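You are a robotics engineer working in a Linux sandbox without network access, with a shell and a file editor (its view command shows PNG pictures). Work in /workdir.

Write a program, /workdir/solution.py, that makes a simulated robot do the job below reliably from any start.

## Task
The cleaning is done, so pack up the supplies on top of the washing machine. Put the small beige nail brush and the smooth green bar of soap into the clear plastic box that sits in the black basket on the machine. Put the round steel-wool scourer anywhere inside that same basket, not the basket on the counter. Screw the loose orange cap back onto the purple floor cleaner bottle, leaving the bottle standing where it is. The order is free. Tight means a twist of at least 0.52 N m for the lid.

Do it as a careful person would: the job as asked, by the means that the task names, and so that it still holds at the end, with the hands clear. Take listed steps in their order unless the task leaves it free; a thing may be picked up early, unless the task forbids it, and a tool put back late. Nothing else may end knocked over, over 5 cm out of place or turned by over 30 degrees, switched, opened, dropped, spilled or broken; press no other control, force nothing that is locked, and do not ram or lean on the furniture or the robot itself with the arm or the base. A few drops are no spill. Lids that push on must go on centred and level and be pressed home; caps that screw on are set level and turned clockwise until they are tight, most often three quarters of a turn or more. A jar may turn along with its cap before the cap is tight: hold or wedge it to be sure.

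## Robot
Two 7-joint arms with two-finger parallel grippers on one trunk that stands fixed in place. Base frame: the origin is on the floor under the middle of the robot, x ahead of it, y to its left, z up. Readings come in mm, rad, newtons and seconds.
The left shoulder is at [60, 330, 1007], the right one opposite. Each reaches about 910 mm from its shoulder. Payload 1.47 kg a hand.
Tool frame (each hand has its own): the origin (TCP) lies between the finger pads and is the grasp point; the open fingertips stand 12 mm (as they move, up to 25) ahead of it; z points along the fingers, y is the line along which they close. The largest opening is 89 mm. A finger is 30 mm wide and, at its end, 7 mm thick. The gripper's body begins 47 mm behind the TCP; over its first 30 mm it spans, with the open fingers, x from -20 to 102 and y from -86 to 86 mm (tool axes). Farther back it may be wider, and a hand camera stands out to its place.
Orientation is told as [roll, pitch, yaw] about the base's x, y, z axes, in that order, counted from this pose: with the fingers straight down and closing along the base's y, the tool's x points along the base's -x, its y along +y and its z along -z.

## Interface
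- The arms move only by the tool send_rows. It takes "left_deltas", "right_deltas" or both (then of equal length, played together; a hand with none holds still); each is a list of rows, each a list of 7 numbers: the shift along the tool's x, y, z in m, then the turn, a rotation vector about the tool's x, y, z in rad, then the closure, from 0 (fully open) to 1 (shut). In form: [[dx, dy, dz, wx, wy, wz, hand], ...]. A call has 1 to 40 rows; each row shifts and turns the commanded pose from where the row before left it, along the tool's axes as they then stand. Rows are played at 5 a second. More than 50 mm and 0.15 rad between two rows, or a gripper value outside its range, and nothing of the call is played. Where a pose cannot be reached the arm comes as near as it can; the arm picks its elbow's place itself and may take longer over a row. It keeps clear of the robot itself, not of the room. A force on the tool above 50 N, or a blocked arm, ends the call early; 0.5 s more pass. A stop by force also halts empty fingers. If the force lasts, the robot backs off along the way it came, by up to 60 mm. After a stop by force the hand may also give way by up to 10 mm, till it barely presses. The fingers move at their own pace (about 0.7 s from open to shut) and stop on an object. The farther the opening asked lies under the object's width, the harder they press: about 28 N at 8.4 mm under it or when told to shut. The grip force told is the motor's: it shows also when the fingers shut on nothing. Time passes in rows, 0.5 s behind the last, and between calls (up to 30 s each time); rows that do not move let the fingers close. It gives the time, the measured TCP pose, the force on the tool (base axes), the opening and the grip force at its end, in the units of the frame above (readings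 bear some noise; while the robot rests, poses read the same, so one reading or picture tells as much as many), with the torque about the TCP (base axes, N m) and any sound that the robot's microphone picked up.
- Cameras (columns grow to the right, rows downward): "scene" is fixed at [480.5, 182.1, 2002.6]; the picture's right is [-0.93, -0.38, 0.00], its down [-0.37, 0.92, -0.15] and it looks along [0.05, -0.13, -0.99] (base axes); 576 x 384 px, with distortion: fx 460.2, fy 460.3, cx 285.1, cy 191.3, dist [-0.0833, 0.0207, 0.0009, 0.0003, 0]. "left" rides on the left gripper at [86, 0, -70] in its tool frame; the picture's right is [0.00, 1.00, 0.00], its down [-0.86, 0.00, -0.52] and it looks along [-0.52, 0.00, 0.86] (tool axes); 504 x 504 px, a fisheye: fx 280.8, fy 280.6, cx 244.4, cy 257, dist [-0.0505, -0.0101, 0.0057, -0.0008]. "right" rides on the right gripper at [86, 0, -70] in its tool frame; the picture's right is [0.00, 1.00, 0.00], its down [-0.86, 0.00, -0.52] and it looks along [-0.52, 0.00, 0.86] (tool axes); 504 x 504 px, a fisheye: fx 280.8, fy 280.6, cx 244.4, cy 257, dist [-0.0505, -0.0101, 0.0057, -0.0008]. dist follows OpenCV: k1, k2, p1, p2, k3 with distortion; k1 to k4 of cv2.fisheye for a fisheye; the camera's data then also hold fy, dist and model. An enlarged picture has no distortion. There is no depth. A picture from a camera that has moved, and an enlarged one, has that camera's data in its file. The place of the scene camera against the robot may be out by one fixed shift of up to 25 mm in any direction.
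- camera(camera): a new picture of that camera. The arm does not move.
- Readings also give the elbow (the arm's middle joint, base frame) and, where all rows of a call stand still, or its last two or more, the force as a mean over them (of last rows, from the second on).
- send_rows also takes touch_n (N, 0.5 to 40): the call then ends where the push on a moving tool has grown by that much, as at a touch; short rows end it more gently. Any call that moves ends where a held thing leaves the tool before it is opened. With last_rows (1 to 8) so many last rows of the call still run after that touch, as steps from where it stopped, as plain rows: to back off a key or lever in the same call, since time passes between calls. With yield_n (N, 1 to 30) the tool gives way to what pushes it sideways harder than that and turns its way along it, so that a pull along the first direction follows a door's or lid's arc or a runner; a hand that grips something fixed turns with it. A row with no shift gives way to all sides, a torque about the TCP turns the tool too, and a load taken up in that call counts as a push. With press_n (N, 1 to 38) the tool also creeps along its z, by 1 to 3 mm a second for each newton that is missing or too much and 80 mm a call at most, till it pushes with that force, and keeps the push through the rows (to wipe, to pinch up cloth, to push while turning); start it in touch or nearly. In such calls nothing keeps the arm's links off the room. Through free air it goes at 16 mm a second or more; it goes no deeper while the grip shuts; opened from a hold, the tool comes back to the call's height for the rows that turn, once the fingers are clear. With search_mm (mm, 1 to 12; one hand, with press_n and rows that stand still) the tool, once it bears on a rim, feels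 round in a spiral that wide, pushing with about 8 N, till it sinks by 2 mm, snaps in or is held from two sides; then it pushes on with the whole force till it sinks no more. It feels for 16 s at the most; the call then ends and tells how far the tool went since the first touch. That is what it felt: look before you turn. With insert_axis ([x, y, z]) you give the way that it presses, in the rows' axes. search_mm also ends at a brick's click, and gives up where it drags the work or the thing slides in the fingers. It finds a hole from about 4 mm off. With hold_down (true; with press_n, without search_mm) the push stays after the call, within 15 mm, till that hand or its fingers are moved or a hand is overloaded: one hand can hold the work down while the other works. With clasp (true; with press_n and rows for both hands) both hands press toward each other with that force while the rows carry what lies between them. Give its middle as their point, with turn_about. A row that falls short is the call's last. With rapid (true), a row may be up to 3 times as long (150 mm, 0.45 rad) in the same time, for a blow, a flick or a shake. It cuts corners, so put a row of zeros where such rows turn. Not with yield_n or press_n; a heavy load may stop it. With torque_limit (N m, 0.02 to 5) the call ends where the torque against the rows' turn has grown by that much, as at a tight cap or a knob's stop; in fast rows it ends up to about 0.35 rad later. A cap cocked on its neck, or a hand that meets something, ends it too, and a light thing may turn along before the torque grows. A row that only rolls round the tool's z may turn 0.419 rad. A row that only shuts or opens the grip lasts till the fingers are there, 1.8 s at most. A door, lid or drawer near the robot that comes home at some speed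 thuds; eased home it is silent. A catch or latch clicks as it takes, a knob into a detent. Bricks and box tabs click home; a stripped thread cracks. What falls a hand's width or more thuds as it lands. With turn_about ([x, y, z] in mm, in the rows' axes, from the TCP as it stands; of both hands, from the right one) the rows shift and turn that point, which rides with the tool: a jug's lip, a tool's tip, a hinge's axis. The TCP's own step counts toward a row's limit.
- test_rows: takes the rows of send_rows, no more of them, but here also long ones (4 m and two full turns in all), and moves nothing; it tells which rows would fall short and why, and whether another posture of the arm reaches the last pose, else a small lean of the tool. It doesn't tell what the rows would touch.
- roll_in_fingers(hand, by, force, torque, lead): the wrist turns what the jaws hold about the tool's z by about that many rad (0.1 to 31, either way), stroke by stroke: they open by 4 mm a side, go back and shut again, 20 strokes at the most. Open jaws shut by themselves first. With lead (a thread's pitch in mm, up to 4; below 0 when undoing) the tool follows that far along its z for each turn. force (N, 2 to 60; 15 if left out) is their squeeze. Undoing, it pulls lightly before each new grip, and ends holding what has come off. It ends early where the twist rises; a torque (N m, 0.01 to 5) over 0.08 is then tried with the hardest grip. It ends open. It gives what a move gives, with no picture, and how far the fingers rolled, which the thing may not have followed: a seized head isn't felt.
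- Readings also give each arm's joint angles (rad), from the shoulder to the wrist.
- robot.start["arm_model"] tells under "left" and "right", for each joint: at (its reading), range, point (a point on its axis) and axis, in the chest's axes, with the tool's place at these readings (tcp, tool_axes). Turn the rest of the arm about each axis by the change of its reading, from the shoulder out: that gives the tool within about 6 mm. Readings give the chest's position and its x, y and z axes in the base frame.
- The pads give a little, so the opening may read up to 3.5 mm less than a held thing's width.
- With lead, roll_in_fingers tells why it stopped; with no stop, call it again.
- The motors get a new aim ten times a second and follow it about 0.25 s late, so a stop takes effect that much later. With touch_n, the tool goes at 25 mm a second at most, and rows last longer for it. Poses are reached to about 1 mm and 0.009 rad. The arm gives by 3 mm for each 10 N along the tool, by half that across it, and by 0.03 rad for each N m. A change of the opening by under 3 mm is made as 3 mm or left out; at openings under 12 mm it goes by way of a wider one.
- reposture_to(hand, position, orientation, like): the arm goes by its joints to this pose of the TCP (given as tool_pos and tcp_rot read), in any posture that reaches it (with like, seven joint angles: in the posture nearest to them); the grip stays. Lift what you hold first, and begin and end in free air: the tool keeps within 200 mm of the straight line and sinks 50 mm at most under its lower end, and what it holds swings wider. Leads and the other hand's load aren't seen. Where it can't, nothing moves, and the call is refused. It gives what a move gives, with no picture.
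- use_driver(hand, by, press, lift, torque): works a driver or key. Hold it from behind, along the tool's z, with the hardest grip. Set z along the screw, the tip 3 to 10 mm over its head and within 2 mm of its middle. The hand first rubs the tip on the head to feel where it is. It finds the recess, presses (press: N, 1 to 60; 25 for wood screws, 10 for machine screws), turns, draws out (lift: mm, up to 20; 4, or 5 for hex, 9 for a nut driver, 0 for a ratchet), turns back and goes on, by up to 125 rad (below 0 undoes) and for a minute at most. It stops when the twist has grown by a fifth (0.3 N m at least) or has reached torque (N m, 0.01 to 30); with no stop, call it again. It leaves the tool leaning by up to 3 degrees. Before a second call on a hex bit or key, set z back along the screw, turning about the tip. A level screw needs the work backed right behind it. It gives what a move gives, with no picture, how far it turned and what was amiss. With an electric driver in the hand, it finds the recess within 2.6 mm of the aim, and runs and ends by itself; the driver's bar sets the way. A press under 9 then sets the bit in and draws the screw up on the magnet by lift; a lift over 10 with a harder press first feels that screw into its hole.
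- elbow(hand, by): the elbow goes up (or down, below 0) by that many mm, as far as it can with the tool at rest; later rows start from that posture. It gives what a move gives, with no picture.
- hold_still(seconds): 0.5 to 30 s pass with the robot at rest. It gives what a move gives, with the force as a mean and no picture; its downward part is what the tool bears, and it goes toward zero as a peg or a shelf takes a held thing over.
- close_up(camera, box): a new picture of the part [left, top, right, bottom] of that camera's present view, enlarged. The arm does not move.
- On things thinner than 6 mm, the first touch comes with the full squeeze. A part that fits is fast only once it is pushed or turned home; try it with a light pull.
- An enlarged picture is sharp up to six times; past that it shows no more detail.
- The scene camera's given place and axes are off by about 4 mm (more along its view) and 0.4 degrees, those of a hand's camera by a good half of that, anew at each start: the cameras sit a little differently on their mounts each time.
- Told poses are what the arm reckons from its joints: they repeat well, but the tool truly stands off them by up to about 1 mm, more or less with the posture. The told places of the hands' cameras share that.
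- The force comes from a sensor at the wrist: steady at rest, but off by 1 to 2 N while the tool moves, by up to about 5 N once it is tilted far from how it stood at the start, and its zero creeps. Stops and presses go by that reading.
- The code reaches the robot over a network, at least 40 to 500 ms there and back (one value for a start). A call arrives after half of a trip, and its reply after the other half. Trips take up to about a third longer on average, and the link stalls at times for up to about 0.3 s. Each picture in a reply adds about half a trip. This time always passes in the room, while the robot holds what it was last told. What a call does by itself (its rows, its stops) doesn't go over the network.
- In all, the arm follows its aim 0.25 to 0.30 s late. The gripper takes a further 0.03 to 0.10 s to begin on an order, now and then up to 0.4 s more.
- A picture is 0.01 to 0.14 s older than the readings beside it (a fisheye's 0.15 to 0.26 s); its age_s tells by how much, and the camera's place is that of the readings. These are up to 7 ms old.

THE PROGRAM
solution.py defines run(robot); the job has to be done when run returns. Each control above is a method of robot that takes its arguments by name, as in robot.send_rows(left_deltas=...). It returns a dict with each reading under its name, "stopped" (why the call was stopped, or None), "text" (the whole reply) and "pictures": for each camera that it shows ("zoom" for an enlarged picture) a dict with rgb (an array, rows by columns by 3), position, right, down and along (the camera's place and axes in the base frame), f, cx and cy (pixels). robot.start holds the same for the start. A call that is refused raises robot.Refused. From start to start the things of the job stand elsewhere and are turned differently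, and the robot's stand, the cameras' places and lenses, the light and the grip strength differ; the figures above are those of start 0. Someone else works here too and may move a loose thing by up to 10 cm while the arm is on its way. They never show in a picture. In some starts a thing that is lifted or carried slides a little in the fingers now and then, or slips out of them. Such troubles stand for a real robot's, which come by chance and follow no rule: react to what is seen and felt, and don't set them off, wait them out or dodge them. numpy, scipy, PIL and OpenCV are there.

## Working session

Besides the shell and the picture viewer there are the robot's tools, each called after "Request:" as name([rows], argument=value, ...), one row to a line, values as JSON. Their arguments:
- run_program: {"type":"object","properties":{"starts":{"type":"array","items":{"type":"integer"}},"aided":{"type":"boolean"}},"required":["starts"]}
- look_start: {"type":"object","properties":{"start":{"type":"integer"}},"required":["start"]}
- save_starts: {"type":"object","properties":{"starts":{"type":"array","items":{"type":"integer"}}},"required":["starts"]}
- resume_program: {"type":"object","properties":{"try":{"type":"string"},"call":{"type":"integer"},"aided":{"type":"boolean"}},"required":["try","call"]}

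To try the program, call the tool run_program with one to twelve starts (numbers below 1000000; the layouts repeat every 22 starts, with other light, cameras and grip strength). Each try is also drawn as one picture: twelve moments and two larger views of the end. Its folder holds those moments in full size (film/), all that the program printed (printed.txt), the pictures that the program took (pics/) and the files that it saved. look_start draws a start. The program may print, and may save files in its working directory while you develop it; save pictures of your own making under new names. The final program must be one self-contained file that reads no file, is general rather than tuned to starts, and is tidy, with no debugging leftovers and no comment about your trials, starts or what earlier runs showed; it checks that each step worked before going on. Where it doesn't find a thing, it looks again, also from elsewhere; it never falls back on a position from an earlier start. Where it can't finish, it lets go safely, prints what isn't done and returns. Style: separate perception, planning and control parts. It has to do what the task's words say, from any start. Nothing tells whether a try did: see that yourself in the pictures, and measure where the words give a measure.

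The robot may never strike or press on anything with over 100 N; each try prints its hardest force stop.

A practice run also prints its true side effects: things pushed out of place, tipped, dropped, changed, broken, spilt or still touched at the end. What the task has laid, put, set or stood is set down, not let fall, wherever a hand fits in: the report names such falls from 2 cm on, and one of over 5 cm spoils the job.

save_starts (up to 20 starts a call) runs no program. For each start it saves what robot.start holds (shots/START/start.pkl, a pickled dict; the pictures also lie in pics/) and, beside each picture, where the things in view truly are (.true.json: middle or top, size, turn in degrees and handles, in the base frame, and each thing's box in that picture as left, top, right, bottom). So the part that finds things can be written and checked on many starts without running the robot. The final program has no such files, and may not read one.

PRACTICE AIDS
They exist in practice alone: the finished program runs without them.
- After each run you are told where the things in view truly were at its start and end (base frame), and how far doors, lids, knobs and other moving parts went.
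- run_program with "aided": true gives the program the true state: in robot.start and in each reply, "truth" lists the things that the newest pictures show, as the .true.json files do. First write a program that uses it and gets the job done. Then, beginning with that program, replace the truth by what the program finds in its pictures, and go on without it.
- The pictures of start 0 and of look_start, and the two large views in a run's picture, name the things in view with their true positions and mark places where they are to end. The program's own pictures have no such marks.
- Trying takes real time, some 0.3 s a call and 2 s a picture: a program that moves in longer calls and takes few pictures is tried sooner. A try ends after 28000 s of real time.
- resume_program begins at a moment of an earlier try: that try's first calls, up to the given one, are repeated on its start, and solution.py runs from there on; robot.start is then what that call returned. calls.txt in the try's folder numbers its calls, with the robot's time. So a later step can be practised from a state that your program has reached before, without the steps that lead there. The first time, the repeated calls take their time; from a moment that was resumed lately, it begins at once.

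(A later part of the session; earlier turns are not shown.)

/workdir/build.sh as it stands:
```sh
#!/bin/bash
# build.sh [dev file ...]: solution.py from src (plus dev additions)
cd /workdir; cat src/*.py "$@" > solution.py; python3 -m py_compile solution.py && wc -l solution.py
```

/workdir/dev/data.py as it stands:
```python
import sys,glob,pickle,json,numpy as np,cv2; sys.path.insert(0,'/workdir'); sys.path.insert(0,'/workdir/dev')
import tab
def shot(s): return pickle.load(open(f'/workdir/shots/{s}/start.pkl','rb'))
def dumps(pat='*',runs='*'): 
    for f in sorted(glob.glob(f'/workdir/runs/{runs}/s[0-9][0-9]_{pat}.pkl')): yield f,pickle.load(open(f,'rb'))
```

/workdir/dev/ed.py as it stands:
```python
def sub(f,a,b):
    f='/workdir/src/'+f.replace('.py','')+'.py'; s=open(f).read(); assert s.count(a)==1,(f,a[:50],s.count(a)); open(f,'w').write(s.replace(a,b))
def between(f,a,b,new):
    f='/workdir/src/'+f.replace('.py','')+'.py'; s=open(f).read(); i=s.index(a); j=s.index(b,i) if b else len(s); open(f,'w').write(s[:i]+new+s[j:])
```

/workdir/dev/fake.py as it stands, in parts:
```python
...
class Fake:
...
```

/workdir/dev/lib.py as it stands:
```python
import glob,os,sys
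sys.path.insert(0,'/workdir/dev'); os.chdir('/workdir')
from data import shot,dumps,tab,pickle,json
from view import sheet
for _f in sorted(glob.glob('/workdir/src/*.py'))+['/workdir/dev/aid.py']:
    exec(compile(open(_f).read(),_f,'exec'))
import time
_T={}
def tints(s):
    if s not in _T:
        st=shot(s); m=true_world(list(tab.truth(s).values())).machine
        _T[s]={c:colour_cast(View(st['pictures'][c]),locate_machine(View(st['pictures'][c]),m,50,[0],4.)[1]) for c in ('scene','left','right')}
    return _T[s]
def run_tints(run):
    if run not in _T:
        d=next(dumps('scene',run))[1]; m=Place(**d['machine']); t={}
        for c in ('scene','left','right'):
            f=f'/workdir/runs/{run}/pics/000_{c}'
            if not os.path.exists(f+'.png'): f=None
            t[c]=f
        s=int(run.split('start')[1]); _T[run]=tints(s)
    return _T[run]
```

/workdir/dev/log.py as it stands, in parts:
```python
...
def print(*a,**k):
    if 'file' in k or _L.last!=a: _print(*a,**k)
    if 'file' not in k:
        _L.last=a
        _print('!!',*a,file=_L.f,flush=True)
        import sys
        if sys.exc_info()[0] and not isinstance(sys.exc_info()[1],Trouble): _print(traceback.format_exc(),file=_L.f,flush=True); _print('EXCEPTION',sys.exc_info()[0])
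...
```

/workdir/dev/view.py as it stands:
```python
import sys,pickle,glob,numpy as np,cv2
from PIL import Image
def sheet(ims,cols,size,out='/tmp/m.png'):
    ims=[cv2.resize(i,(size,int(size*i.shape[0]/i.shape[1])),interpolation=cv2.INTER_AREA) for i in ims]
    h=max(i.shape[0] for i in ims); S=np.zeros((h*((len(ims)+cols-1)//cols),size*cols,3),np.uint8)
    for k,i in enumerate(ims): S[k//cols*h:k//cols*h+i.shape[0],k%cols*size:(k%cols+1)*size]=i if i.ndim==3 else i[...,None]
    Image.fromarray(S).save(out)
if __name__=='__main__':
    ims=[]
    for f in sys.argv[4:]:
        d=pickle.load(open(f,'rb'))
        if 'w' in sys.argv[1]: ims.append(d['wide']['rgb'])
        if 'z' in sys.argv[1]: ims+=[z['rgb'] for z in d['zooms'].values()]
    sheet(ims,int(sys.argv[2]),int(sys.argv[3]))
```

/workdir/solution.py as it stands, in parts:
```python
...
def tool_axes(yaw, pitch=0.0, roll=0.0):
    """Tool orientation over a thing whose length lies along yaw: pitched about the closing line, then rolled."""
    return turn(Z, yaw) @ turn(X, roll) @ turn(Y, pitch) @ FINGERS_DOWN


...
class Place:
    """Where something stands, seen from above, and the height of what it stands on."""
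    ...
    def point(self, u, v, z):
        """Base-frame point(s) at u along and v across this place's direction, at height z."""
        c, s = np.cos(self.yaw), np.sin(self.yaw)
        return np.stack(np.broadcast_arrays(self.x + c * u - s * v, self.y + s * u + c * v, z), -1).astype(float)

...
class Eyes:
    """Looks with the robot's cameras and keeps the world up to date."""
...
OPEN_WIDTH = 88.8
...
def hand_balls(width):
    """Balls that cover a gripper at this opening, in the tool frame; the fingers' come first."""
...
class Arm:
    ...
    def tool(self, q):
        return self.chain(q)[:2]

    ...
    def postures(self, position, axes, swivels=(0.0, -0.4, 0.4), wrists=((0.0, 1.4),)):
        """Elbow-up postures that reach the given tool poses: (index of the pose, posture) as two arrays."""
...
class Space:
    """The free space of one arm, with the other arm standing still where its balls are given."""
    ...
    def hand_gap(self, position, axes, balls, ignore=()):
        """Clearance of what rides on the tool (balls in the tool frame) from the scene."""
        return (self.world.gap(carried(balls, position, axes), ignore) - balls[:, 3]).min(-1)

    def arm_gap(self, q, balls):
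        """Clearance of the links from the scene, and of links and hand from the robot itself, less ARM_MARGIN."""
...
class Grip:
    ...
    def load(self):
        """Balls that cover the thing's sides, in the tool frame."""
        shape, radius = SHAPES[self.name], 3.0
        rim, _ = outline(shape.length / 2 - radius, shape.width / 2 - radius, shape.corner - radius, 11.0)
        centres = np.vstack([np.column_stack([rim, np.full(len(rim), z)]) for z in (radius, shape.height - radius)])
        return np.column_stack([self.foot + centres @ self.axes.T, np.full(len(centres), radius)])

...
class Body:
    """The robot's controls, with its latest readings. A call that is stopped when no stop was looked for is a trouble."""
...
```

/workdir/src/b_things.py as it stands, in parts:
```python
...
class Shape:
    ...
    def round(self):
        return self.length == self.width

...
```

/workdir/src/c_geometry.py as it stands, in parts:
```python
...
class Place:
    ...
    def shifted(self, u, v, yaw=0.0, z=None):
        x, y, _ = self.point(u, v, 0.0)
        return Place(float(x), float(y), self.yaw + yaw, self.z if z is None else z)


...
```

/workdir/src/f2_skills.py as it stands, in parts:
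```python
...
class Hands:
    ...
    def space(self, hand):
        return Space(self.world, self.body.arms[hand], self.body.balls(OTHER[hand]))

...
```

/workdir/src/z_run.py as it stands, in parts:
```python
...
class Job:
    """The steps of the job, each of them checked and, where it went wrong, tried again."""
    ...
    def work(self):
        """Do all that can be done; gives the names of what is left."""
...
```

```bash
cd /workdir; export OMP_NUM_THREADS=1; cat dev/fake.py; cat > dev/d51.py <<'EOF'
import sys,pickle; sys.path.insert(0,'/workdir')
from solution import *
np.set_printoptions(precision=0,suppress=True,linewidth=200)
class R: pass
r=R(); r.start=pickle.load(open(f'/workdir/shots/1017/start.pkl','rb'))
b=Body(r); e=Eyes(b); w=e.world
w.bottle=Place(505,158,1.4); w.box=Place(764,133,1.7); w.basket=Place(788,134,1.7-np.pi)
sp=Space(w,b.arms['left'],None); balls=hand_balls(OPEN_WIDTH)
for z in (1290,1350):
  for rad in (270,320,370):
    for sw in (0,-0.4,0.4):
        bearings = -sp.arm.side * np.radians((15, 0, -10, -20, -30))
        position = Place(*sp.arm.shoulder[:2]).point(rad * np.cos(bearings), rad * np.sin(bearings), z)
        i,q=sp.arm.postures(position,tool_axes(bearings+np.pi),(sw,))
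        print(z,rad,sw,i,sp.hand_gap(*sp.arm.tool(q),balls),sp.arm_gap(q,balls))
EOF
python3 dev/d51.py
```

```text
"""Kinematic stand-in for the robot with perfect sight: tests planning and job logic offline.  fake.py [-v] starts"""
import sys; sys.path.insert(0,'/workdir/dev')
from lib import *
import copy
class Fake:
    class Refused(Exception): pass
    def __init__(s,n):
        s.start=shot(n); s.W=true_world(list(tab.truth(n).values()))
        s.arms={h:Arm(s.start,h) for h in HANDS}; s.q={h:np.array(s.start[h+'_joint angles']) for h in HANDS}; s.w=dict.fromkeys(HANDS,88.8); s.held={}; s.t=0; s.screw=0; s.tq=dict.fromkeys(HANDS,0); s.on=None; s.sq={}; s.min=(99,''); s.log=[]
    def reply(s,**k):
        s.t+=1; r=dict(stopped=None,text='',time_s=s.t,pictures={})
        for h in HANDS:
            p,R=s.arms[h].tool(s.q[h]); r.update({h+'_tool_pos':list(p),h+'_tcp_rot':roll_pitch_yaw(R),h+'_joint angles':list(s.q[h]),h+'_gripper_width':s.w[h],h+'_wrist_force':[0,0,0],h+'_ft_torque':[0,0,s.tq[h]],h+'_finger_force':25*(h in s.sq)})
        r.update(k); return r
    def reposture_to(s,hand,position,orientation,like):
        s.q[hand]=np.array(like); s.log.append(hand[0]); return s.reply()
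    def send_rows(s,left_deltas=None,right_deltas=None,**o):
        h,rows=('left',left_deltas) if left_deltas else ('right',right_deltas); a=s.arms[h]; p,R=a.tool(s.q[h]); stop=None
        for r in rows:
            assert np.linalg.norm(r[:3])<=.05 and np.linalg.norm(r[3:6])<=.15
            p=p+R@np.array(r[:3])*1000; R=R@Rotation.from_rotvec(r[3:6]).as_matrix(); q,ok=a.follow(s.q[h][None],p[None],R[None],6); s.q[h]=q[0]
            if not ok[0] or np.any(np.abs(q[0,6])>3.0): print('FAKE: unreachable row',h,p)
            w=88.8*(1-r[6])
            if h in s.sq and w>s.w[h]+1:
                n=s.sq.pop(h); s.tq[h]=0
                if h in s.held:
                    g=s.held.pop(h); f,A=g.thing_pose(p,R)
                    if f[2]>1050: s.on=f
                    else: s.W.things[n]=place_of(f,A,TOP_Z if f[2]<854 else BOX_FLOOR_Z if f[2]<870 else 890.)
            if h not in s.sq:
                s.w[h]=w
                for n,t in list(s.W.things.items()):
                    if w<SHAPES[n].width-(20 if n=='scourer' else 0) and np.linalg.norm(t.point(0,0,t.z+15)-p)<45 and h not in s.sq:
                        A=turn(Z,np.arctan2(R[1,1],R[0,1])-np.pi/2+np.pi*0); g=JOB.hands.intended
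                        s.w[h]=SHAPES[n].width-(25 if n=='scourer' else 0); s.sq[h]=n; s.held[h]=g; del s.W.things[n]
                if h not in s.sq and w<60 and np.linalg.norm(s.W.bottle.xy-p[:2])<50 and p[2]<1030 and abs(R[2,2])<.8 and 'cap' not in s.W.things: s.w[h]=60; s.sq[h]='bottle'
                if h not in s.sq and w<39 and s.on is not None and np.linalg.norm(s.on-p)<45: s.w[h]=39; s.sq[h]='neck'
            if s.sq.get(h)=='neck':
                s.screw+=r[5]; s.tq[h]=s.tq[h]+2*r[5] if s.screw>4.2 else .04
                if s.tq[h]>o.get('torque_limit',9): stop='torque'; break
            if h in s.held and o.get('touch_n'):
                f,_=s.held[h].thing_pose(p,R); n=s.held[h].name
                floor=1081 if f[2]>1050 else TOP_Z if not s.W.in_basket(f[:2]) else 888 if n=='scourer' else 858
                if f[2]<=floor+1: stop='touch'; break
        return s.reply(stopped=stop)
    def hold_still(s,seconds): return s.reply()
def _cal(e): return e.body.robot.W.machine
def _find(e,c,n,b=0):
    W=e.body.robot.W
    if n=='box': e.world.box,e.world.basket=W.box,W.basket
    elif n=='bottle': e.world.bottle=W.bottle
    elif n in W.things: e.world.things[n]=W.things[n]
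    else: return 0
    return 2
Eyes.calibrate=_cal; Eyes.find=_find; Camera.look=lambda c:None; Eyes.check_bottle=lambda e:None; Eyes.check_grip=lambda e,h,g:g
Eyes.aim_cap=lambda e,h,g:e.world.bottle.xy; Eyes.cap_on_neck=lambda e,h:None if e.body.robot.on is None else e.world.bottle
Camera.__init__=lambda c,b,n:None
_pick=Hands.pick
def pick(s,h,g):
    s.intended=g; s.body.robot.log.append(' %s:%s%.0f '%(g.name,h[0],np.degrees(np.arcsin(g.axes[2,0])))); return _pick(s,h,g)
Hands.pick=pick
if __name__=='__main__':
    for n in map(int,sys.argv[1:]):
        f=Fake(n); t=time.time(); JOB=Job(f); left=JOB.work(); print('=====',n,'LEFT',left,'cpu %.0f calls %d'%(time.time()-t,f.t),''.join(f.log),flush=True)
1290 270 0 [0 1 2 3 4] [ -9.  61. 107. 155. 202.] [-24.   4.  -6. -13. -16.]
1290 270 -0.4 [0 1 2 3 4] [ -9.  61. 107. 155. 202.] [-57. -62. -62. -58. -50.]
1290 270 0.4 [0 1 2 3 4] [ -9.  61. 107. 155. 202.] [ 2. 28. 28. 28. 28.]
1290 320 0 [0 1 2 3 4] [-22.  62. 116. 172. 227.] [-37.   4.   2.   3.   6.]
1290 320 -0.4 [0 1 2 3 4] [-22.  62. 116. 172. 227.] [-48. -28. -26. -21. -12.]
1290 320 0.4 [0 1 2 3 4] [-22.  62. 116. 172. 227.] [-24.  28.  28.  28.  28.]
1290 370 0 [0 1 2 3 4] [-34.  62. 125. 190. 252.] [-49.   5.  11.  21.  28.]
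1290 370 -0.4 [0 1 2 3 4] [-34.  62. 125. 190. 252.] [-52.  -3.   5.  15.  28.]
1290 370 0.4 [0 1 2 3 4] [-34.  62. 125. 190. 252.] [-46.  12.  18.  26.  28.]
1350 270 0 [0 1 2 3 4] [ -9.  61. 107. 155. 202.] [-24.   4.   5.   9.  15.]
1350 270 -0.4 [0 1 2 3 4] [ -9.  61. 107. 155. 202.] [-35. -19. -13.  -5.   6.]
1350 270 0.4 [0 1 2 3 4] [ -9.  61. 107. 155. 202.] [-13.  28.  28.  28.  28.]
1350 320 0 [0 1 2 3 4] [-22.  62. 116. 172. 227.] [-37.   5.  16.  28.  28.]
1350 320 -0.4 [0 1 2 3 4] [-22.  62. 116. 172. 227.] [-36.   6.  17.  28.  28.]
1350 320 0.4 [0 1 2 3 4] [-22.  62. 116. 172. 227.] [-37.   3.  15.  28.  28.]
1350 370 0 [] [] []
1350 370 -0.4 [] [] []
1350 370 0.4 [] [] []
```

```bash
cd /workdir; export OMP_NUM_THREADS=1; cat > dev/d52.py <<'EOF'
import sys,pickle,os; sys.path.insert(0,'/workdir')
from solution import *
class R: pass
for n in sorted(map(int,os.listdir('/workdir/shots'))):
    r=R(); r.start=pickle.load(open(f'/workdir/shots/{n}/start.pkl','rb'))
    b=Body(r); e=Eyes(b); w=e.world
    print(n,'(%.0f %.0f %.1f)'%(w.machine.x,w.machine.y,np.degrees(w.machine.yaw)),end='; ',flush=True)
EOF
time python3 dev/d52.py
```

```text
0 (624 67 0.0); 1 (625 23 0.0); 2 (678 20 0.0); 3 (623 23 1.0); 4 (626 21 0.0); 5 (724 20 0.0); 6 (674 15 0.0); 7 (622 16 0.0); 8 (721 19 0.0); 9 (723 22 0.0); 10 (620 68 0.0); 11 (623 19 0.0); 12 (674 68 0.0); 13 (624 19 0.0); 14 (624 19 0.0); 15 (622 20 0.0); 16 (670 20 0.0); 17 (674 20 0.5); 18 (723 68 0.0); 19 (676 16 0.0); 20 (674 17 0.5); 21 (563 -461 -45.0); 22 (622 66 0.5); 23 (621 21 0.0); 24 (676 15 0.0); 25 (620 19 0.0); 26 (622 20 0.0); 27 (725 19 0.0); 28 (671 18 0.0); 29 (624 23 0.0); 30 (725 17 -1.0); 31 (724 19 0.0); 32 (623 71 0.0); 33 (622 19 0.0); 34 (671 68 0.0); 35 (623 15 0.0); 36 (624 21 0.0); 37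 (624 17 0.0); 38 (671 18 0.0); 39 (672 20 0.0); 45 (624 20 0.0); 52 (722 17 0.0); 61 (675 22 0.5); 1016 (624 18 0.5); 1017 (722 17 0.5); 1023 (624 19 0.0); 
real	0m28.795s
user	0m28.253s
sys	0m0.179s
```

```bash
cd /workdir; export OMP_NUM_THREADS=1; python3 - <<'EOF'
import sys; sys.path.insert(0,'/workdir/dev')
from ed import sub
sub('e3_carry', "    _, q = space.arm.postures(position, axes, (0.0,))\n    balls = hand_balls(OPEN_WIDTH)\n    if len(q):\n        q = q[(space.hand_gap(*space.arm.tool(q), balls) > 55)", "    _, q = space.arm.postures(position, axes)\n    balls = hand_balls(OPEN_WIDTH)\n    if len(q):\n        q = q[(space.hand_gap(*space.arm.tool(q), balls) > 55)")
EOF
./build.sh
cat > dev/sweep.py <<'EOF'
"""fake runs with errors in the perceived machine/box/bottle. sweep.py seed dy dyaw starts"""
import sys; sys.path.insert(0,'/workdir/dev')
import fake; from fake import *
seed,dy,dyaw=int(sys.argv[1]),float(sys.argv[2]),float(sys.argv[3])
for n in map(int,sys.argv[4:]):
    rng=np.random.default_rng(seed*100+n)
    f=Fake(n); W=f.W
    W.machine=replace(W.machine.shifted(rng.uniform(-5,3),dy),yaw=W.machine.yaw+np.radians(dyaw))
    d=rng.normal(size=3)*(2.5,2.5,0.02)
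    W.box,W.basket=(replace(p,x=p.x+d[0],y=p.y+d[1],yaw=p.yaw+d[2]) for p in (W.box,W.basket))
    d=rng.normal(size=3)*(2.5,2.5,0.08); p=W.bottle; W.bottle=replace(p,x=p.x+d[0],y=p.y+d[1],yaw=p.yaw+d[2])
    t=time.time(); fake.JOB=JOB=Job(f); left=JOB.work(); print('=====',n,'LEFT',left,'cpu %.0f calls %d'%(time.time()-t,f.t),''.join(f.log),flush=True)
EOF
cd dev; (python3 sweep.py 1 -8 1.0 $(seq 0 2 21) > /tmp/sw1a.txt 2>&1 &) ; python3 sweep.py 1 -8 1.0 $(seq 1 2 21) > /tmp/sw1b.txt 2>&1; sleep 20; grep -hv "screwed on" /tmp/sw1a.txt /tmp/sw1b.txt | uniq -c | cut -c1-200
```

```text
2349 solution.py
      1 ===== 0 LEFT [] cpu 24 calls 103 r cap:l20 llllrrrrrrrr soap:l0 llll brush:l-30 llll scourer:l0 lllll
      1 ===== 2 LEFT [] cpu 31 calls 118 r cap:l20 lllrrrrr soap:l-20 llllll brush:r0 rrrrr brush:l-20 llll scourer:l10 llllll
      1 ===== 4 LEFT [] cpu 22 calls 101 r cap:l20 lllrrrrrrr soap:l0 lll brush:l-30 llll scourer:l10 llllll
      1 ===== 6 LEFT [] cpu 30 calls 118 r cap:l20 llllrrrrr soap:l-20 lllll brush:r0 rrrrr brush:l-10 llll scourer:l-30 llllll
      1 ===== 8 LEFT [] cpu 34 calls 121 r cap:l10 lllrrrrrrrrr soap:l-10 lllll brush:r0 rrrrrr brush:l-10 lll scourer:l-10 llllll
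      1 ===== 10 LEFT [] cpu 20 calls 99 r cap:l10 lllrrrrrr soap:l0 lll brush:l-30 llll scourer:l-10 lllll
      1 ===== 12 LEFT [] cpu 31 calls 116 r cap:l20 lllrrrrrr soap:l-10 lllll brush:r0 rrrrr brush:l-10 lll scourer:l-20 lllll
      1 ===== 14 LEFT [] cpu 45 calls 102 r cap:l10 lllllrrrrrr soap:l0 lll brush:l-20 llll scourer:l0 llllll
      1 ===== 16 LEFT [] cpu 32 calls 120 r cap:l10 lllrrrrrrr soap:l-20 llllll brush:r0 rrrrr brush:l-20 llll scourer:l10 llllll
      1 ===== 1 LEFT [] cpu 24 calls 104 r cap:l10 lllrrrrrrrr soap:l-20 llll brush:l-20 lllll scourer:l10 llllll
      1 ===== 3 LEFT [] cpu 20 calls 101 r cap:l20 llllrrrrrr soap:l0 lll brush:l-20 llll scourer:l0 llllll
      1 ===== 5 LEFT [] cpu 31 calls 120 r cap:l20 lllrrrrrr soap:l-10 llllll brush:r0 rrrrrr brush:l-20 llll scourer:l-10 llllll
      1 ===== 7 LEFT [] cpu 18 calls 103 r cap:l10 lllrrrrrrrrr soap:l-10 lll brush:l-20 llll scourer:l-10 llllll
      1 ===== 9 LEFT [] cpu 34 calls 120 r cap:l10 lllrrrrrr soap:l-30 llllll brush:r0 rrrrrr brush:l-30 llll scourer:l-30 llllll
      1 ===== 11 LEFT [] cpu 20 calls 100 r cap:l10 lllrrrrrr soap:l-20 lll brush:l-30 llll scourer:l-30 llllll
      1 ===== 13 LEFT [] cpu 26 calls 102 r cap:l10 lllrrrrrrr soap:l-10 llll brush:l-40 llll scourer:l-10 llllll
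      1 ===== 15 LEFT [] cpu 20 calls 99 r cap:l10 lllrrrrr soap:l-10 lll brush:l-20 llll scourer:l0 llllll
      1 ===== 17 LEFT [] cpu 17 calls 104 r cap:l20 lllrrrr soap:l-20 lllll brush:r-30 rrrrrrr scourer:l-30 llllll
      1 ===== 19 LEFT [] cpu 29 calls 118 r cap:l10 lllrrrrrr soap:l-20 lllll brush:r0 rrrrr brush:l-10 llll scourer:l-30 llllll
      1 ===== 21 LEFT [] cpu 24 calls 97 l cap:r0 rrrrllll soap:r0 rr brush:r0 rrrr scourer:r-10 rrrrr
```

View /workdir/runs/038_start1023/film.png

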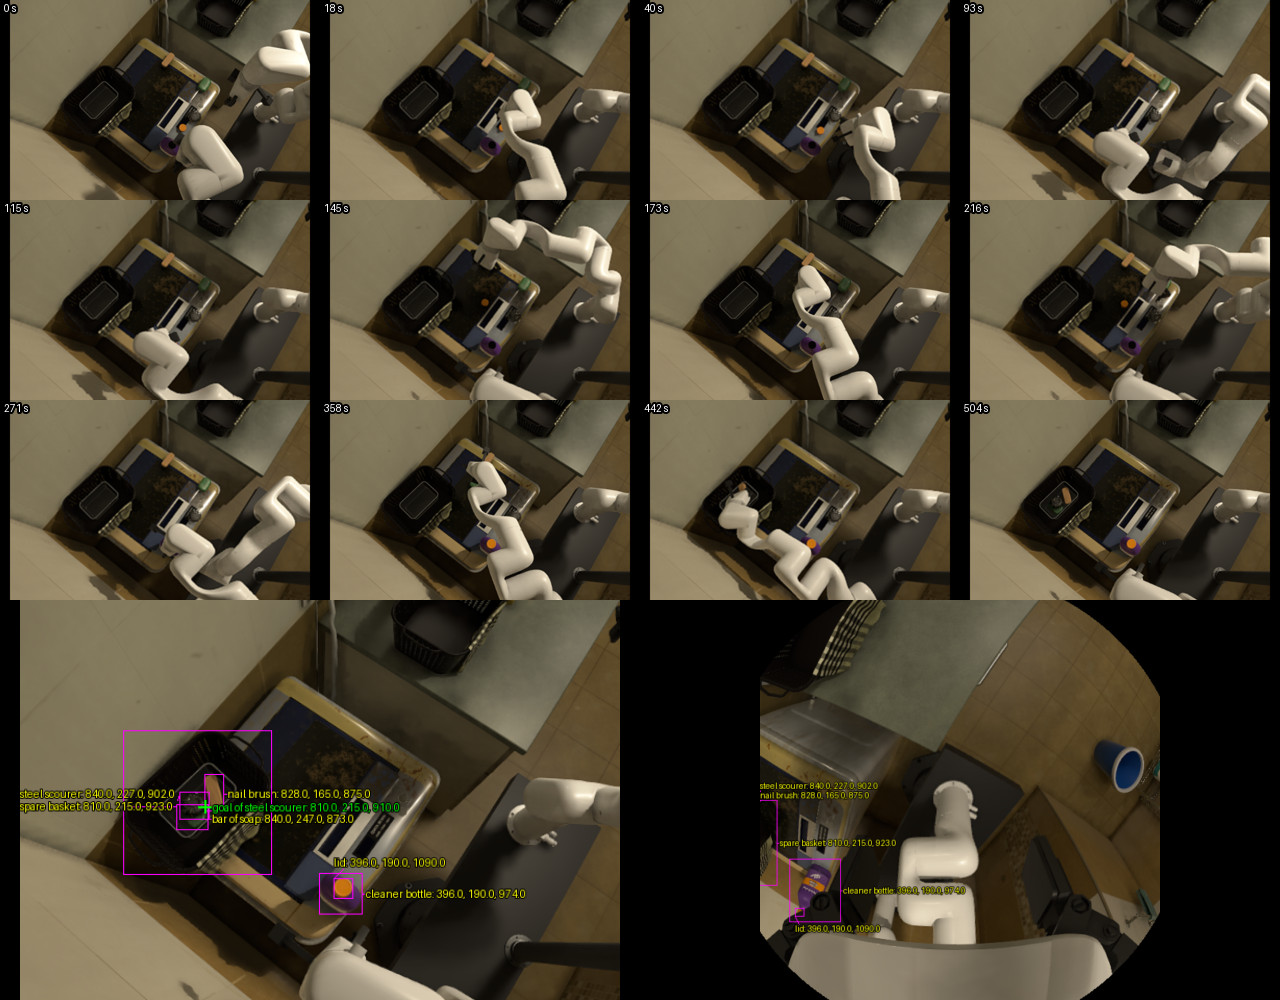

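```bash
cd /workdir; export OMP_NUM_THREADS=1; tail -4 /tmp/sw1a.txt | cut -c1-200; cp solution.py keep/v039.py; cat dev/lib.py | head -12; ./build.sh dev/log.py
```

```text
The cap is screwed on with 0.78 N m.
===== 14 LEFT [] cpu 45 calls 102 r cap:l10 lllllrrrrrr soap:l0 lll brush:l-20 llll scourer:l0 llllll
The cap is screwed on with 0.78 N m.
===== 16 LEFT [] cpu 32 calls 120 r cap:l10 lllrrrrrrr soap:l-20 llllll brush:r0 rrrrr brush:l-20 llll scourer:l10 llllll
import glob,os,sys
sys.path.insert(0,'/workdir/dev'); os.chdir('/workdir')
from data import shot,dumps,tab,pickle,json
from view import sheet
for _f in sorted(glob.glob('/workdir/src/*.py'))+['/workdir/dev/aid.py']:
    exec(compile(open(_f).read(),_f,'exec'))
import time
_T={}
def tints(s):
    if s not in _T:
        st=shot(s); m=true_world(list(tab.truth(s).values())).machine
        _T[s]={c:colour_cast(View(st['pictures'][c]),locate_machine(View(st['pictures'][c]),m,50,[0],4.)[1]) for c in ('scene','left','right')}
2440 solution.py
```

Request:
run_program(starts=[1016,1017,1023], aided=true)

```text
start 1016: the program ran to its end; ended at 290 s after 170 calls; force stops 0; side effects: none; picture: runs/040_start1016/film.png
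truly, at the start (base frame, mm): nail brush middle [690.0, -210.0, 867.0], turned 90.0 degrees; clear box top [723.0, 179.0, 858.0], turned -153.0 degrees; bar of soap middle [439.0, -211.0, 868.0], turned 92.0 degrees; steel scourer middle [395.0, -39.0, 867.0], turned 177.0 degrees; spare basket middle [714.0, 201.0, 923.0], turned -153.0 degrees; cleaner bottle middle [396.0, 153.0, 974.0], turned 106.0 degrees; washer power button middle [388.0, -102.0, 850.0], slid to -0.0 (shut 0.0, open 2.0); washer start button middle [407.0, -137.0, 850.0], slid to -0.0 (shut 0.0, open 2.0); lid middle [400.0, 60.0, 862.0], turned 0.0 degrees
truly, at the end (base frame, mm): nail brush middle [752.0, 192.0, 875.0], turned 117.0 degrees; bar of soap middle [690.0, 162.0, 873.0], turned 118.0 degrees; steel scourer middle [705.0, 173.0, 903.0], turned 22.0 degrees; spare basket middle [714.0, 201.0, 923.0], turned -153.0 degrees; cleaner bottle middle [396.0, 153.0, 974.0], turned 107.0 degrees; lid middle [396.0, 153.0, 1090.0], turned 130.0 degrees
truly, parts that move: washer power button slides from 0 (shut) to 2 (open) mm: -0 at the start, -0 to -0 on the way, -0 at the end; washer start button slides from 0 (shut) to 2 (open) mm: -0 at the start, -0 to -0 on the way, -0 at the end; washing machine lid turns from 0 (shut) to 98 (open) degrees: -0 at the start, -0 to -0 on the way, -0 at the end; first louvre pane turns from 0 (shut) to 55 (open) degrees: 0 at the start, 0 to 0 on the way, 0 at the end; second louvre pane turns from 0 (shut) to 55 (open) degrees: 0 at the start, 0 to 0 on the way, 0 at the end; louvre lever turns from 0 (shut) to 55 (open) degrees: 0 at the start, 0 to 0 on the way, 0 at the end
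The cap is screwed on with 0.75 N m.
All is packed, and the cap is tight.
calls 169 time 289.8

start 1017: the program ran to its end; ended at 343 s after 195 calls; force stops 0; side effects: none; picture: runs/040_start1017/film.png
truly, at the start (base frame, mm): nail brush middle [790.0, -210.0, 867.0], turned 90.0 degrees; clear box top [764.0, 133.0, 858.0], turned 97.0 degrees; bar of soap middle [539.0, -211.0, 868.0], turned 92.0 degrees; steel scourer middle [496.0, -23.0, 867.0], turned 70.0 degrees; spare basket middle [788.0, 134.0, 923.0], turned 96.0 degrees; cleaner bottle middle [505.0, 158.0, 974.0], turned 82.0 degrees; lid middle [500.0, 60.0, 862.0], turned 0.0 degrees
truly, at the end (base frame, mm): nail brush middle [761.0, 174.0, 875.0], turned 147.0 degrees; clear box top [765.0, 133.0, 858.0], turned 97.0 degrees; bar of soap middle [773.0, 89.0, 873.0], turned 158.0 degrees; steel scourer middle [770.0, 104.0, 903.0], turned -119.0 degrees; spare basket middle [788.0, 134.0, 923.0], turned 97.0 degrees; cleaner bottle middle [501.0, 159.0, 974.0], turned 84.0 degrees; lid middle [501.0, 159.0, 1090.0], turned 115.0 degrees
truly, parts that move: washer power button slides from 0 (shut) to 2 (open) mm: -0 at the start, -0 to -0 on the way, -0 at the end; washer start button slides from 0 (shut) to 2 (open) mm: -0 at the start, -0 to -0 on the way, -0 at the end; washing machine lid turns from 0 (shut) to 98 (open) degrees: -0 at the start, -0 to -0 on the way, -0 at the end; first louvre pane turns from 0 (shut) to 55 (open) degrees: 0 at the start, 0 to 0 on the way, 0 at the end; washer water valve turns from 0 (shut) to 90 (open) degrees: -0 at the start, -0 to -0 on the way, -0 at the end
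The cap is screwed on with 0.78 N m.
All is packed, and the cap is tight.
calls 195 time 343.0

start 1023: the program ran to its end; ended at 295 s after 196 calls; force stops 0; side effects: none; picture: runs/040_start1023/film.png
truly, at the start (base frame, mm): nail brush middle [690.0, -210.0, 867.0], turned 90.0 degrees; clear box top [835.0, 210.0, 858.0], turned -96.0 degrees; bar of soap middle [439.0, -211.0, 868.0], turned 92.0 degrees; steel scourer middle [383.0, -28.0, 867.0], turned 84.0 degrees; spare basket middle [810.0, 215.0, 923.0], turned -96.0 degrees; cleaner bottle middle [394.0, 190.0, 975.0], turned 0.0 degrees; washer power button middle [388.0, -102.0, 850.0], slid to -0.0 (shut 0.0, open 2.0); washer start button middle [407.0, -137.0, 850.0], slid to -0.0 (shut 0.0, open 2.0); lid middle [400.0, 60.0, 862.0], turned 0.0 degrees
truly, at the end (base frame, mm): nail brush middle [826.0, 163.0, 875.0], turned 145.0 degrees; clear box top [835.0, 210.0, 858.0], turned -96.0 degrees; bar of soap middle [839.0, 248.0, 873.0], turned 173.0 degrees; steel scourer middle [850.0, 208.0, 892.0], turned -145.0 degrees; spare basket middle [810.0, 215.0, 923.0], turned -96.0 degrees; cleaner bottle middle [394.0, 187.0, 974.0], turned 7.0 degrees; lid middle [394.0, 187.0, 1090.0], turned 161.0 degrees
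truly, parts that move: washer power button slides from 0 (shut) to 2 (open) mm: -0 at the start, -0 to -0 on the way, -0 at the end; washer start button slides from 0 (shut) to 2 (open) mm: -0 at the start, -0 to -0 on the way, -0 at the end; washing machine lid turns from 0 (shut) to 98 (open) degrees: -0 at the start, -0 to -0 on the way, -0 at the end; first louvre pane turns from 0 (shut) to 55 (open) degrees: 0 at the start, 0 to 0 on the way, 0 at the end
The cap is screwed on with 0.80 N m.
All is packed, and the cap is tight.
calls 196 time 294.5
```

```bash
cd /workdir; export OMP_NUM_THREADS=1; ./build.sh; grep -n "HOLD_BOTTLE" -A32 runs/040_start1023/log.txt | cut -c1-170 | head -50; sed -n 40,110p runs/038_start1023/calls.txt | tr '\n' ';'; ls runs/038_start1023/pics | grep png | sed -n 20,70p | tr '\n' ' '
```

```text
2349 solution.py
30:HOLD_BOTTLE left
31-REST right
32-  #24 t35 repost l  [ 412.7   66.2 1157.9] w 39.5 28.3 F [-0.2, -0.5, -0.2] -0.01 
33-  #25 t37 repost l  [ 399.3  192.7 1168.3] w 39.5 27.3 F [0.1, -0.3, 0.5] -0.01 
34-    find bottle by left #27 (392 193 2) err (-2 3 2) tilt 2 z 975 
35-  #28 t39 send_r r  [ 194.9 -564.2 1290.4] w 84.0 0.1 F [0.3, 0.4, 0.1] 0.0 
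36-  #29 t48 repost r  [ 402.5 -408.3 1247.2] w 84.0 0.1 F [-0.1, -0.1, 0.2] 0.02 
37-  #30 t51 repost r  [ 281.6   51.6 1284.8] w 84.0 0.0 F [0.2, 0.1, 0.2] -0.01 
38-  #31 t53 repost r  [310.9 173.6 980.4] w 84.0 0.0 F [0.6, 0.4, 0.1] -0.02 
39-    find bottle by right #33 (401 187 -2) err (7 -3 -2) tilt 2 z 975 
40-    check_bottle (393 191 14) err (-1 1 14) tilt 2 z 975 
41-  #36 t56 send_r r  [309.8 173.1 980.5] w 84.0 0.0 F [0.5, 0.4, 0.4] -0.04 
42-  #37 t57 send_r r  [310.7 173.6 980.5] w 84.0 0.1 F [0.4, 0.4, 0.1] -0.04 
43-REST right
44-  #38 t60 repost r  [ 299.6  171.5 1007.1] w 84.0 0.1 F [0.3, 0.2, 0.3] -0.03 
45-  #39 t62 repost r  [ 287.2   24.7 1093.6] w 84.0 0.1 F [0.7, 0.3, 0.0] -0.05 
46-  #40 t64 repost r  [ 461.5 -403.3 1310.4] w 84.0 0.1 F [0.6, 0.3, 0.1] -0.07 
47-  #41 t67 repost r  [ 194.5 -563.5 1289.8] w 84.0 0.0 F [0.2, 0.5, -0.2] 0.0 
48-  #42 t71 repost l  [ 395.5  188.6 1168.4] w 39.5 27.9 F [-0.6, 0.0, 0.3] -0.02 
49-    find bottle by left #44 (393 190 1) err (-1 -0 1) tilt 2 z 975 
50-REST right
51-  #45 t75 repost l  [ 395.5  189.  1168.1] w 39.5 27.2 F [-0.6, 0.0, 0.2] -0.02 
52-    find bottle by left #47 (392 190 181) err (-2 0 1) tilt 2 z 975 
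53-  #48 t78 repost r  [ 404.2 -350.4 1186.5] w 84.0 0.0 F [0.2, -0.3, 0.1] -0.01 
54-  #49 t81 repost r  [ 259.9    7.4 1089.6] w 84.0 0.1 F [0.3, 0.1, 0.1] -0.03 
55-  #50 t83 repost r  [ 305.2  170.6 1005.8] w 84.0 0.1 F [0.3, -0.1, 0.2] 0.02 
56-    find bottle by right #52 (401 188 1) err (7 -2 1) tilt 2 z 975 
57-    check_bottle (397 188 2) err (3 -2 2) tilt 2 z 975 
58-  #55 t88 send_r r {'touch_n': 3} [385.8 185.2 986.3] w 84.0 0.1 F [0.3, 0.2, 0.1] -0.02 
59-  #56 t89 send_r r  [385.6 185.3 986.4] w 68.1 0.3 F [0.0, 0.7, 0.6] -0.02 
60-  #57 t91 send_r r  [383.6 185.1 986.1] w 62.4 26.8 F [-2.1, 0.3, 0.3] -0.07 
61-SEAT_CAP left
62-    fit_level 0.68  
40 46.6 s close_up;41 47.2 s camera;42 47.5 s close_up;43 56.5 s reposture_to;44 56.7 s camera;45 56.9 s close_up;46 57.3 s close_up;47 59.2 s send_rows;48 59.4 s camera;49 59.7 s close_up;50 60.0 s close_up;51 61.1 s send_rows;52 63.8 s send_rows;53 65.3 s send_rows;54 68.0 s send_rows;55 73.3 s reposture_to;56 74.9 s reposture_to;57 76.1 s reposture_to;58 76.2 s camera;59 76.6 s close_up;60 78.0 s send_rows;61 88.4 s reposture_to;62 91.5 s reposture_to;63 93.0 s reposture_to;64 93.1 s camera;65 93.4 s close_up;66 93.7 s camera;67 94.0 s camera;68 98.7 s send_rows;69 100.0 s send_rows;70 101.3 s send_rows;71 103.0 s hold_still;72 105.1 s send_rows;73 107.2 s send_rows;74 107.4 s camera;75 110.3 s reposture_to;76 112.4 s reposture_to;77 114.7 s reposture_to;78 117.5 s reposture_to;79 118.9 s reposture_to;80 119.0 s camera;81 120.9 s send_rows;82 121.0 s camera;83 122.0 s send_rows;84 126.6 s send_rows;85 128.1 s send_rows;86 130.8 s send_rows;87 131.0 s camera;88 131.3 s close_up;89 134.6 s reposture_to;90 137.3 s reposture_to;91 138.8 s reposture_to;92 139.7 s send_rows;93 139.9 s camera;94 140.2 s close_up;95 142.5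 s send_rows;96 142.7 s camera;97 142.9 s close_up;98 145.1 s send_rows;99 145.3 s camera;100 145.6 s close_up;101 151.3 s reposture_to;102 154.1 s reposture_to;103 156.0 s reposture_to;104 156.2 s camera;105 156.4 s close_up;106 157.9 s send_rows;107 159.7 s send_rows;108 159.8 s camera;109 160.1 s close_up;110 161.3 s send_rows;032_zoom.png 033_left.png 034_zoom.png 038_left.png 039_zoom.png 041_left.png 042_zoom.png 045_left.png 046_zoom.png 047_left.png 048_zoom.png 051_left.png 052_zoom.png 053_zoom.png 055_left.png 056_zoom.png 057_zoom.png 067_left.png 068_zoom.png 074_right.png 075_zoom.png 077_left.png 078_right.png 087_scene.png 094_left.png 097_left.png 103_left.png 104_zoom.png 110_right.png 111_zoom.png 113_right.png 114_zoom.png 117_right.png 118_zoom.png 123_left.png 124_zoom.png 127_left.png 128_zoom.png 138_scene.png 139_zoom.png 140_left.png 141_zoom.png 144_left.png 145_zoom.png 147_left.png 148_zoom.png 151_left.png 152_zoom.png 154_left.png 155_zoom.png 157_left.png 
```

```bash
cd /workdir/dev; export OMP_NUM_THREADS=1; python3 sweep.py 2 2 -1.0 $(seq 0 2 21) > /tmp/sw2a.txt 2>&1 & (python3 sweep.py 1 -8 1.0 18 20; python3 sweep.py 2 2 -1.0 $(seq 1 2 21)) > /tmp/sw2b.txt 2>&1; wait; grep -hv "screwed on" /tmp/sw2a.txt /tmp/sw2b.txt | uniq -c | cut -c1-60
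```

```text
      1 ===== 0 LEFT [] cpu 23 calls 101 r cap:l20 lllrrrrrr
      1 ===== 2 LEFT [] cpu 27 calls 106 r cap:l20 lllrrrrrr
      1 ===== 4 LEFT [] cpu 23 calls 98 r cap:l20 lllrrrrr s
      1 ===== 6 LEFT [] cpu 34 calls 115 r cap:l20 lllrrrrr 
      1 ===== 8 LEFT [] cpu 36 calls 115 r cap:l10 lllrrrrrr
      1 ===== 10 LEFT [] cpu 21 calls 99 r cap:l10 lllrrrrrr
      1 ===== 12 LEFT [] cpu 35 calls 118 r cap:l20 lllrrrrr
      1 ===== 14 LEFT [] cpu 21 calls 99 r cap:l10 lllrrrrrr
      1 ===== 16 LEFT [] cpu 31 calls 115 r cap:l10 lllrrrrr
      1 ===== 18 LEFT [] cpu 28 calls 117 r cap:l0 lllrrrrrr
      1 ===== 20 LEFT [] cpu 31 calls 115 r cap:l10 lllrrrrr
      1 ===== 18 LEFT [] cpu 30 calls 115 r cap:l0 lllrrrrr 
      1 ===== 20 LEFT [] cpu 29 calls 119 r cap:l10 lllrrrrr
      1 ===== 1 LEFT [] cpu 21 calls 101 r cap:l10 lllrrrrrr
      1 ===== 3 LEFT [] cpu 22 calls 100 r cap:l10 lllrrrrrr
      1 ===== 5 LEFT [] cpu 32 calls 117 r cap:l20 lllrrrrrr
      1 ===== 7 LEFT [] cpu 18 calls 100 r cap:l10 lllrrrrrr
      1 ===== 9 LEFT [] cpu 36 calls 118 r cap:l10 lllrrrrrr
      1 ===== 11 LEFT [] cpu 22 calls 99 r cap:l10 lllrrrrrr
      1 ===== 13 LEFT [] cpu 26 calls 99 r cap:l10 lllrrrrrr
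      1 ===== 15 LEFT [] cpu 21 calls 99 r cap:l10 lllrrrrrr
      1 ===== 17 LEFT [] cpu 18 calls 103 r cap:l20 llllrrrr
      1 ===== 19 LEFT [] cpu 23 calls 105 r cap:l10 llllrrrr
      1 ===== 21 LEFT [] cpu 27 calls 101 l cap:r0 rrrrlllll
```

```bash
cd /workdir; cat > /tmp/st.py <<'EOF'
import glob,re,numpy as np
rows=[]
for f in sorted(glob.glob('runs/0[2-4]*/log.txt')):
    L=open(f).read().split('\n'); top=None; hand=None; last=None
    for i,l in enumerate(L):
        if l.startswith('HOLD_BOTTLE'): hand=l.split()[1]; top=None
        m=re.search(r'find bottle by (\w+) #\d+ \(.*?\) err \((\S+) (\S+) (\S+)\)',l)
        if m and hand:
            e=[float(x) for x in m.groups()[1:]]
            if m[1]==hand: top=e
            last=(m[1],e)
        m=re.search(r'check_bottle \(.*?\) err \((\S+) (\S+) (\S+)\)',l)
        if m and top:
            w=[re.search(r' w (\S+) (\S+)',x) for x in L[i+1:i+5]]
            w=[x[1] for x in w if x and float(x[2])>10]
            rows.append((f[5:-8],top,last,[float(x) for x in m.groups()],w[:1]))
print(len(rows))
T=np.array([r[1] for r in rows]); C=np.array([r[3] for r in rows])
for n,A in (('top',T),('check',C)):
    print(n,'xy',np.percentile(np.hypot(A[:,0],A[:,1]),[50,90,99,100]).round(1),'yaw',np.percentile(abs(A[:,2]),[50,90,99,100]))
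for r in rows:
    if abs(r[1][2])>5 or abs(r[3][2])>5 or np.hypot(*r[3][:2])>7 or r[4] and float(r[4][0])>62.5: print(r)
EOF
python3 /tmp/st.py; grep -l "did not get hold of the bottle\|no room to hold the bottle\|bottle turns" runs/*/printed.txt
```

```text
130
top xy [2.2 4.5 7.1 9.1] yaw [ 2.    8.   16.13 18.  ]
check xy [2.2 4.1 6.1 6.3] yaw [ 3.  7. 14. 16.]
('020_start111', [-2.0, -0.0, 2.0], ('right', [3.0, -1.0, 1.0]), [-2.0, -1.0, 4.0], ['64.7'])
('020_start113', [3.0, -5.0, 10.0], ('right', [1.0, 3.0, -2.0]), [1.0, -2.0, -11.0], [])
('020_start116', [-0.0, -0.0, 3.0], ('right', [-3.0, 5.0, 1.0]), [-0.0, 1.0, -1.0], ['63.4'])
('020_start120', [-2.0, -3.0, -3.0], ('right', [6.0, 0.0, 1.0]), [-1.0, -1.0, 1.0], ['63.2'])
('021_start116', [-1.0, 2.0, -12.0], ('right', [-0.0, 3.0, 1.0]), [-0.0, 2.0, 2.0], ['61.1'])
('021_start119', [3.0, -0.0, 1.0], ('right', [5.0, -2.0, -10.0]), [3.0, -1.0, -8.0], ['61.2'])
('021_start120', [-2.0, -3.0, -3.0], ('right', [7.0, 1.0, 4.0]), [-1.0, -1.0, 3.0], ['63.2'])
('021_start122', [1.0, 9.0, 5.0], ('right', [3.0, -0.0, 5.0]), [0.0, 4.0, 16.0], ['64.8'])
('021_start123', [2.0, 2.0, 4.0], ('right', [11.0, -1.0, -2.0]), [6.0, 2.0, 5.0], ['65.1'])
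('021_start124', [0.0, -1.0, 6.0], ('right', [8.0, 1.0, 0.0]), [3.0, 1.0, -0.0], ['62.1'])
('021_start125', [-0.0, 0.0, 1.0], ('right', [-2.0, 8.0, -7.0]), [-0.0, 2.0, -7.0], ['59.9'])
('021_start126', [-4.0, 3.0, -2.0], ('right', [7.0, -1.0, 3.0]), [-1.0, 1.0, 13.0], [])
('021_start127', [1.0, 2.0, 4.0], ('right', [-1.0, 3.0, -11.0]), [0.0, 2.0, -5.0], ['64.4'])
('022_start128', [1.0, -3.0, -5.0], ('right', [-4.0, 5.0, 7.0]), [-0.0, -1.0, -6.0], ['60.3'])
('022_start130', [-3.0, 3.0, 17.0], ('right', [-4.0, 7.0, 2.0]), [-3.0, 3.0, 7.0], ['60.0'])
('022_start133', [-1.0, -3.0, -0.0], ('right', [14.0, -2.0, -3.0]), [3.0, -2.0, 5.0], ['65.1'])
('022_start135', [0.0, 0.0, -11.0], ('right', [-4.0, 4.0, 11.0]), [-0.0, 1.0, -6.0], [])
('022_start136', [-4.0, -4.0, 8.0], ('right', [-5.0, 2.0, 8.0]), [-3.0, -2.0, 6.0], ['60.0'])
('022_start138', [-0.0, -4.0, 5.0], ('right', [-4.0, 4.0, 0.0]), [-1.0, 0.0, -4.0], ['64.5'])
('023_start142', [0.0, -2.0, -4.0], ('right', [5.0, 4.0, 8.0]), [1.0, 1.0, -1.0], ['62.9'])
('023_start144', [1.0, 4.0, 5.0], ('right', [6.0, 0.0, 4.0]), [1.0, 2.0, 6.0], ['60.5'])
('023_start145', [-3.0, 2.0, -0.0], ('right', [1.0, 2.0, 9.0]), [-2.0, 1.0, 3.0], ['63.6'])
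('023_start150', [3.0, 0.0, -2.0], ('right', [2.0, 10.0, -10.0]), [2.0, 2.0, -8.0], ['60.7'])
('024_start158', [0.0, -1.0, 6.0], ('right', [-6.0, 9.0, -1.0]), [-0.0, -0.0, 3.0], ['60.1'])
('026_start164', [-1.0, 0.0, 2.0], ('right', [6.0, 0.0, 6.0]), [2.0, -0.0, 5.0], ['65.6'])
('027_start167', [0.0, -1.0, 3.0], ('right', [7.0, -2.0, 1.0]), [2.0, -1.0, 6.0], ['65.7'])
('027_start169', [2.0, 2.0, 7.0], ('right', [-7.0, 2.0, 10.0]), [-2.0, 1.0, -2.0], ['60.0'])
('028_start173', [0.0, -3.0, 1.0], ('right', [3.0, 1.0, -4.0]), [-0.0, -0.0, -6.0], ['60.1'])
('028_start174', [2.0, -3.0, 6.0], ('right', [4.0, 9.0, -14.0]), [0.0, -1.0, 1.0], ['60.1'])
('030_start172', [1.0, -4.0, -13.0], ('right', [9.0, 7.0, -23.0]), [2.0, -2.0, -9.0], ['60.8'])
('030_start177', [0.0, 4.0, -3.0], ('right', [13.0, 0.0, -6.0]), [1.0, 3.0, 8.0], ['67.2'])
('030_start179', [1.0, -2.0, -2.0], ('right', [6.0, 3.0, -9.0]), [2.0, -3.0, -7.0], [])
('030_start179', [2.0, -3.0, -7.0], ('right', [7.0, 2.0, -8.0]), [5.0, -3.0, -14.0], [])
('030_start179', [5.0, -3.0, -14.0], ('right', [7.0, 0.0, -4.0]), [4.0, -4.0, -8.0], [])
('032_start185', [-6.0, -4.0, 8.0], ('right', [7.0, -1.0, 5.0]), [-0.0, -2.0, 1.0], ['59.9'])
('032_start187', [-1.0, -3.0, 7.0], ('right', [9.0, -1.0, -2.0]), [2.0, -1.0, 2.0], ['63.6'])
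('032_start189', [-1.0, 0.0, 8.0], ('right', [7.0, 2.0, 0.0]), [2.0, 1.0, 4.0], ['65.3'])
('032_start190', [3.0, -4.0, 2.0], ('right', [11.0, 5.0, -0.0]), [1.0, 0.0, 4.0], ['64.8'])
('032_start191', [3.0, -1.0, 8.0], ('right', [-5.0, 9.0, 12.0]), [1.0, -0.0, -1.0], ['60.1'])
('032_start192', [-4.0, -1.0, 1.0], ('right', [12.0, -1.0, -4.0]), [0.0, -3.0, 1.0], ['62.8'])
('032_start194', [2.0, -4.0, -8.0], ('right', [-1.0, 2.0, 3.0]), [2.0, -3.0, -7.0], ['59.9'])
('032_start196', [-3.0, 0.0, 9.0], ('right', [3.0, 2.0, -4.0]), [-2.0, 0.0, 10.0], ['62.7'])
('033_start198', [-1.0, -3.0, 6.0], ('right', [-3.0, -1.0, 5.0]), [-2.0, -2.0, 0.0], ['60.4'])
('034_start183', [-2.0, 1.0, -2.0], ('right', [5.0, 7.0, -12.0]), [-0.0, 1.0, 0.0], ['63.3'])
('035_start201', [3.0, -3.0, -6.0], ('right', [2.0, 1.0, -11.0]), [-1.0, -1.0, -3.0], ['60.5'])
('036_start201', [2.0, -5.0, 10.0], ('right', [1.0, 1.0, -8.0]), [1.0, -3.0, -10.0], [])
('036_start201', [-2.0, -2.0, 4.0], ('right', [1.0, 1.0, 8.0]), [-0.0, -3.0, 6.0], ['60.5'])
('036_start202', [-1.0, -2.0, 6.0], ('right', [-2.0, 4.0, -9.0]), [-1.0, 1.0, -2.0], ['60.2'])
('037_start204', [-1.0, -1.0, -9.0], ('right', [2.0, 2.0, 3.0]), [1.0, 0.0, 4.0], ['60.5'])
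('040_start1016', [-1.0, 2.0, -18.0], ('right', [1.0, 8.0, 7.0]), [0.0, 4.0, 5.0], [])
('040_start1016', [-0.0, 1.0, 8.0], ('right', [-4.0, 1.0, 0.0]), [-0.0, 1.0, -3.0], ['60.4'])
('040_start1017', [-0.0, -5.0, -1.0], ('right', [-7.0, -1.0, 7.0]), [-6.0, -1.0, 7.0], ['60.9'])
('040_start1023', [-2.0, 3.0, 2.0], ('right', [7.0, -3.0, -2.0]), [-1.0, 1.0, 14.0], [])
runs/021_start127/printed.txt
runs/038_start1016/printed.txt
runs/038_start1023/printed.txt
```

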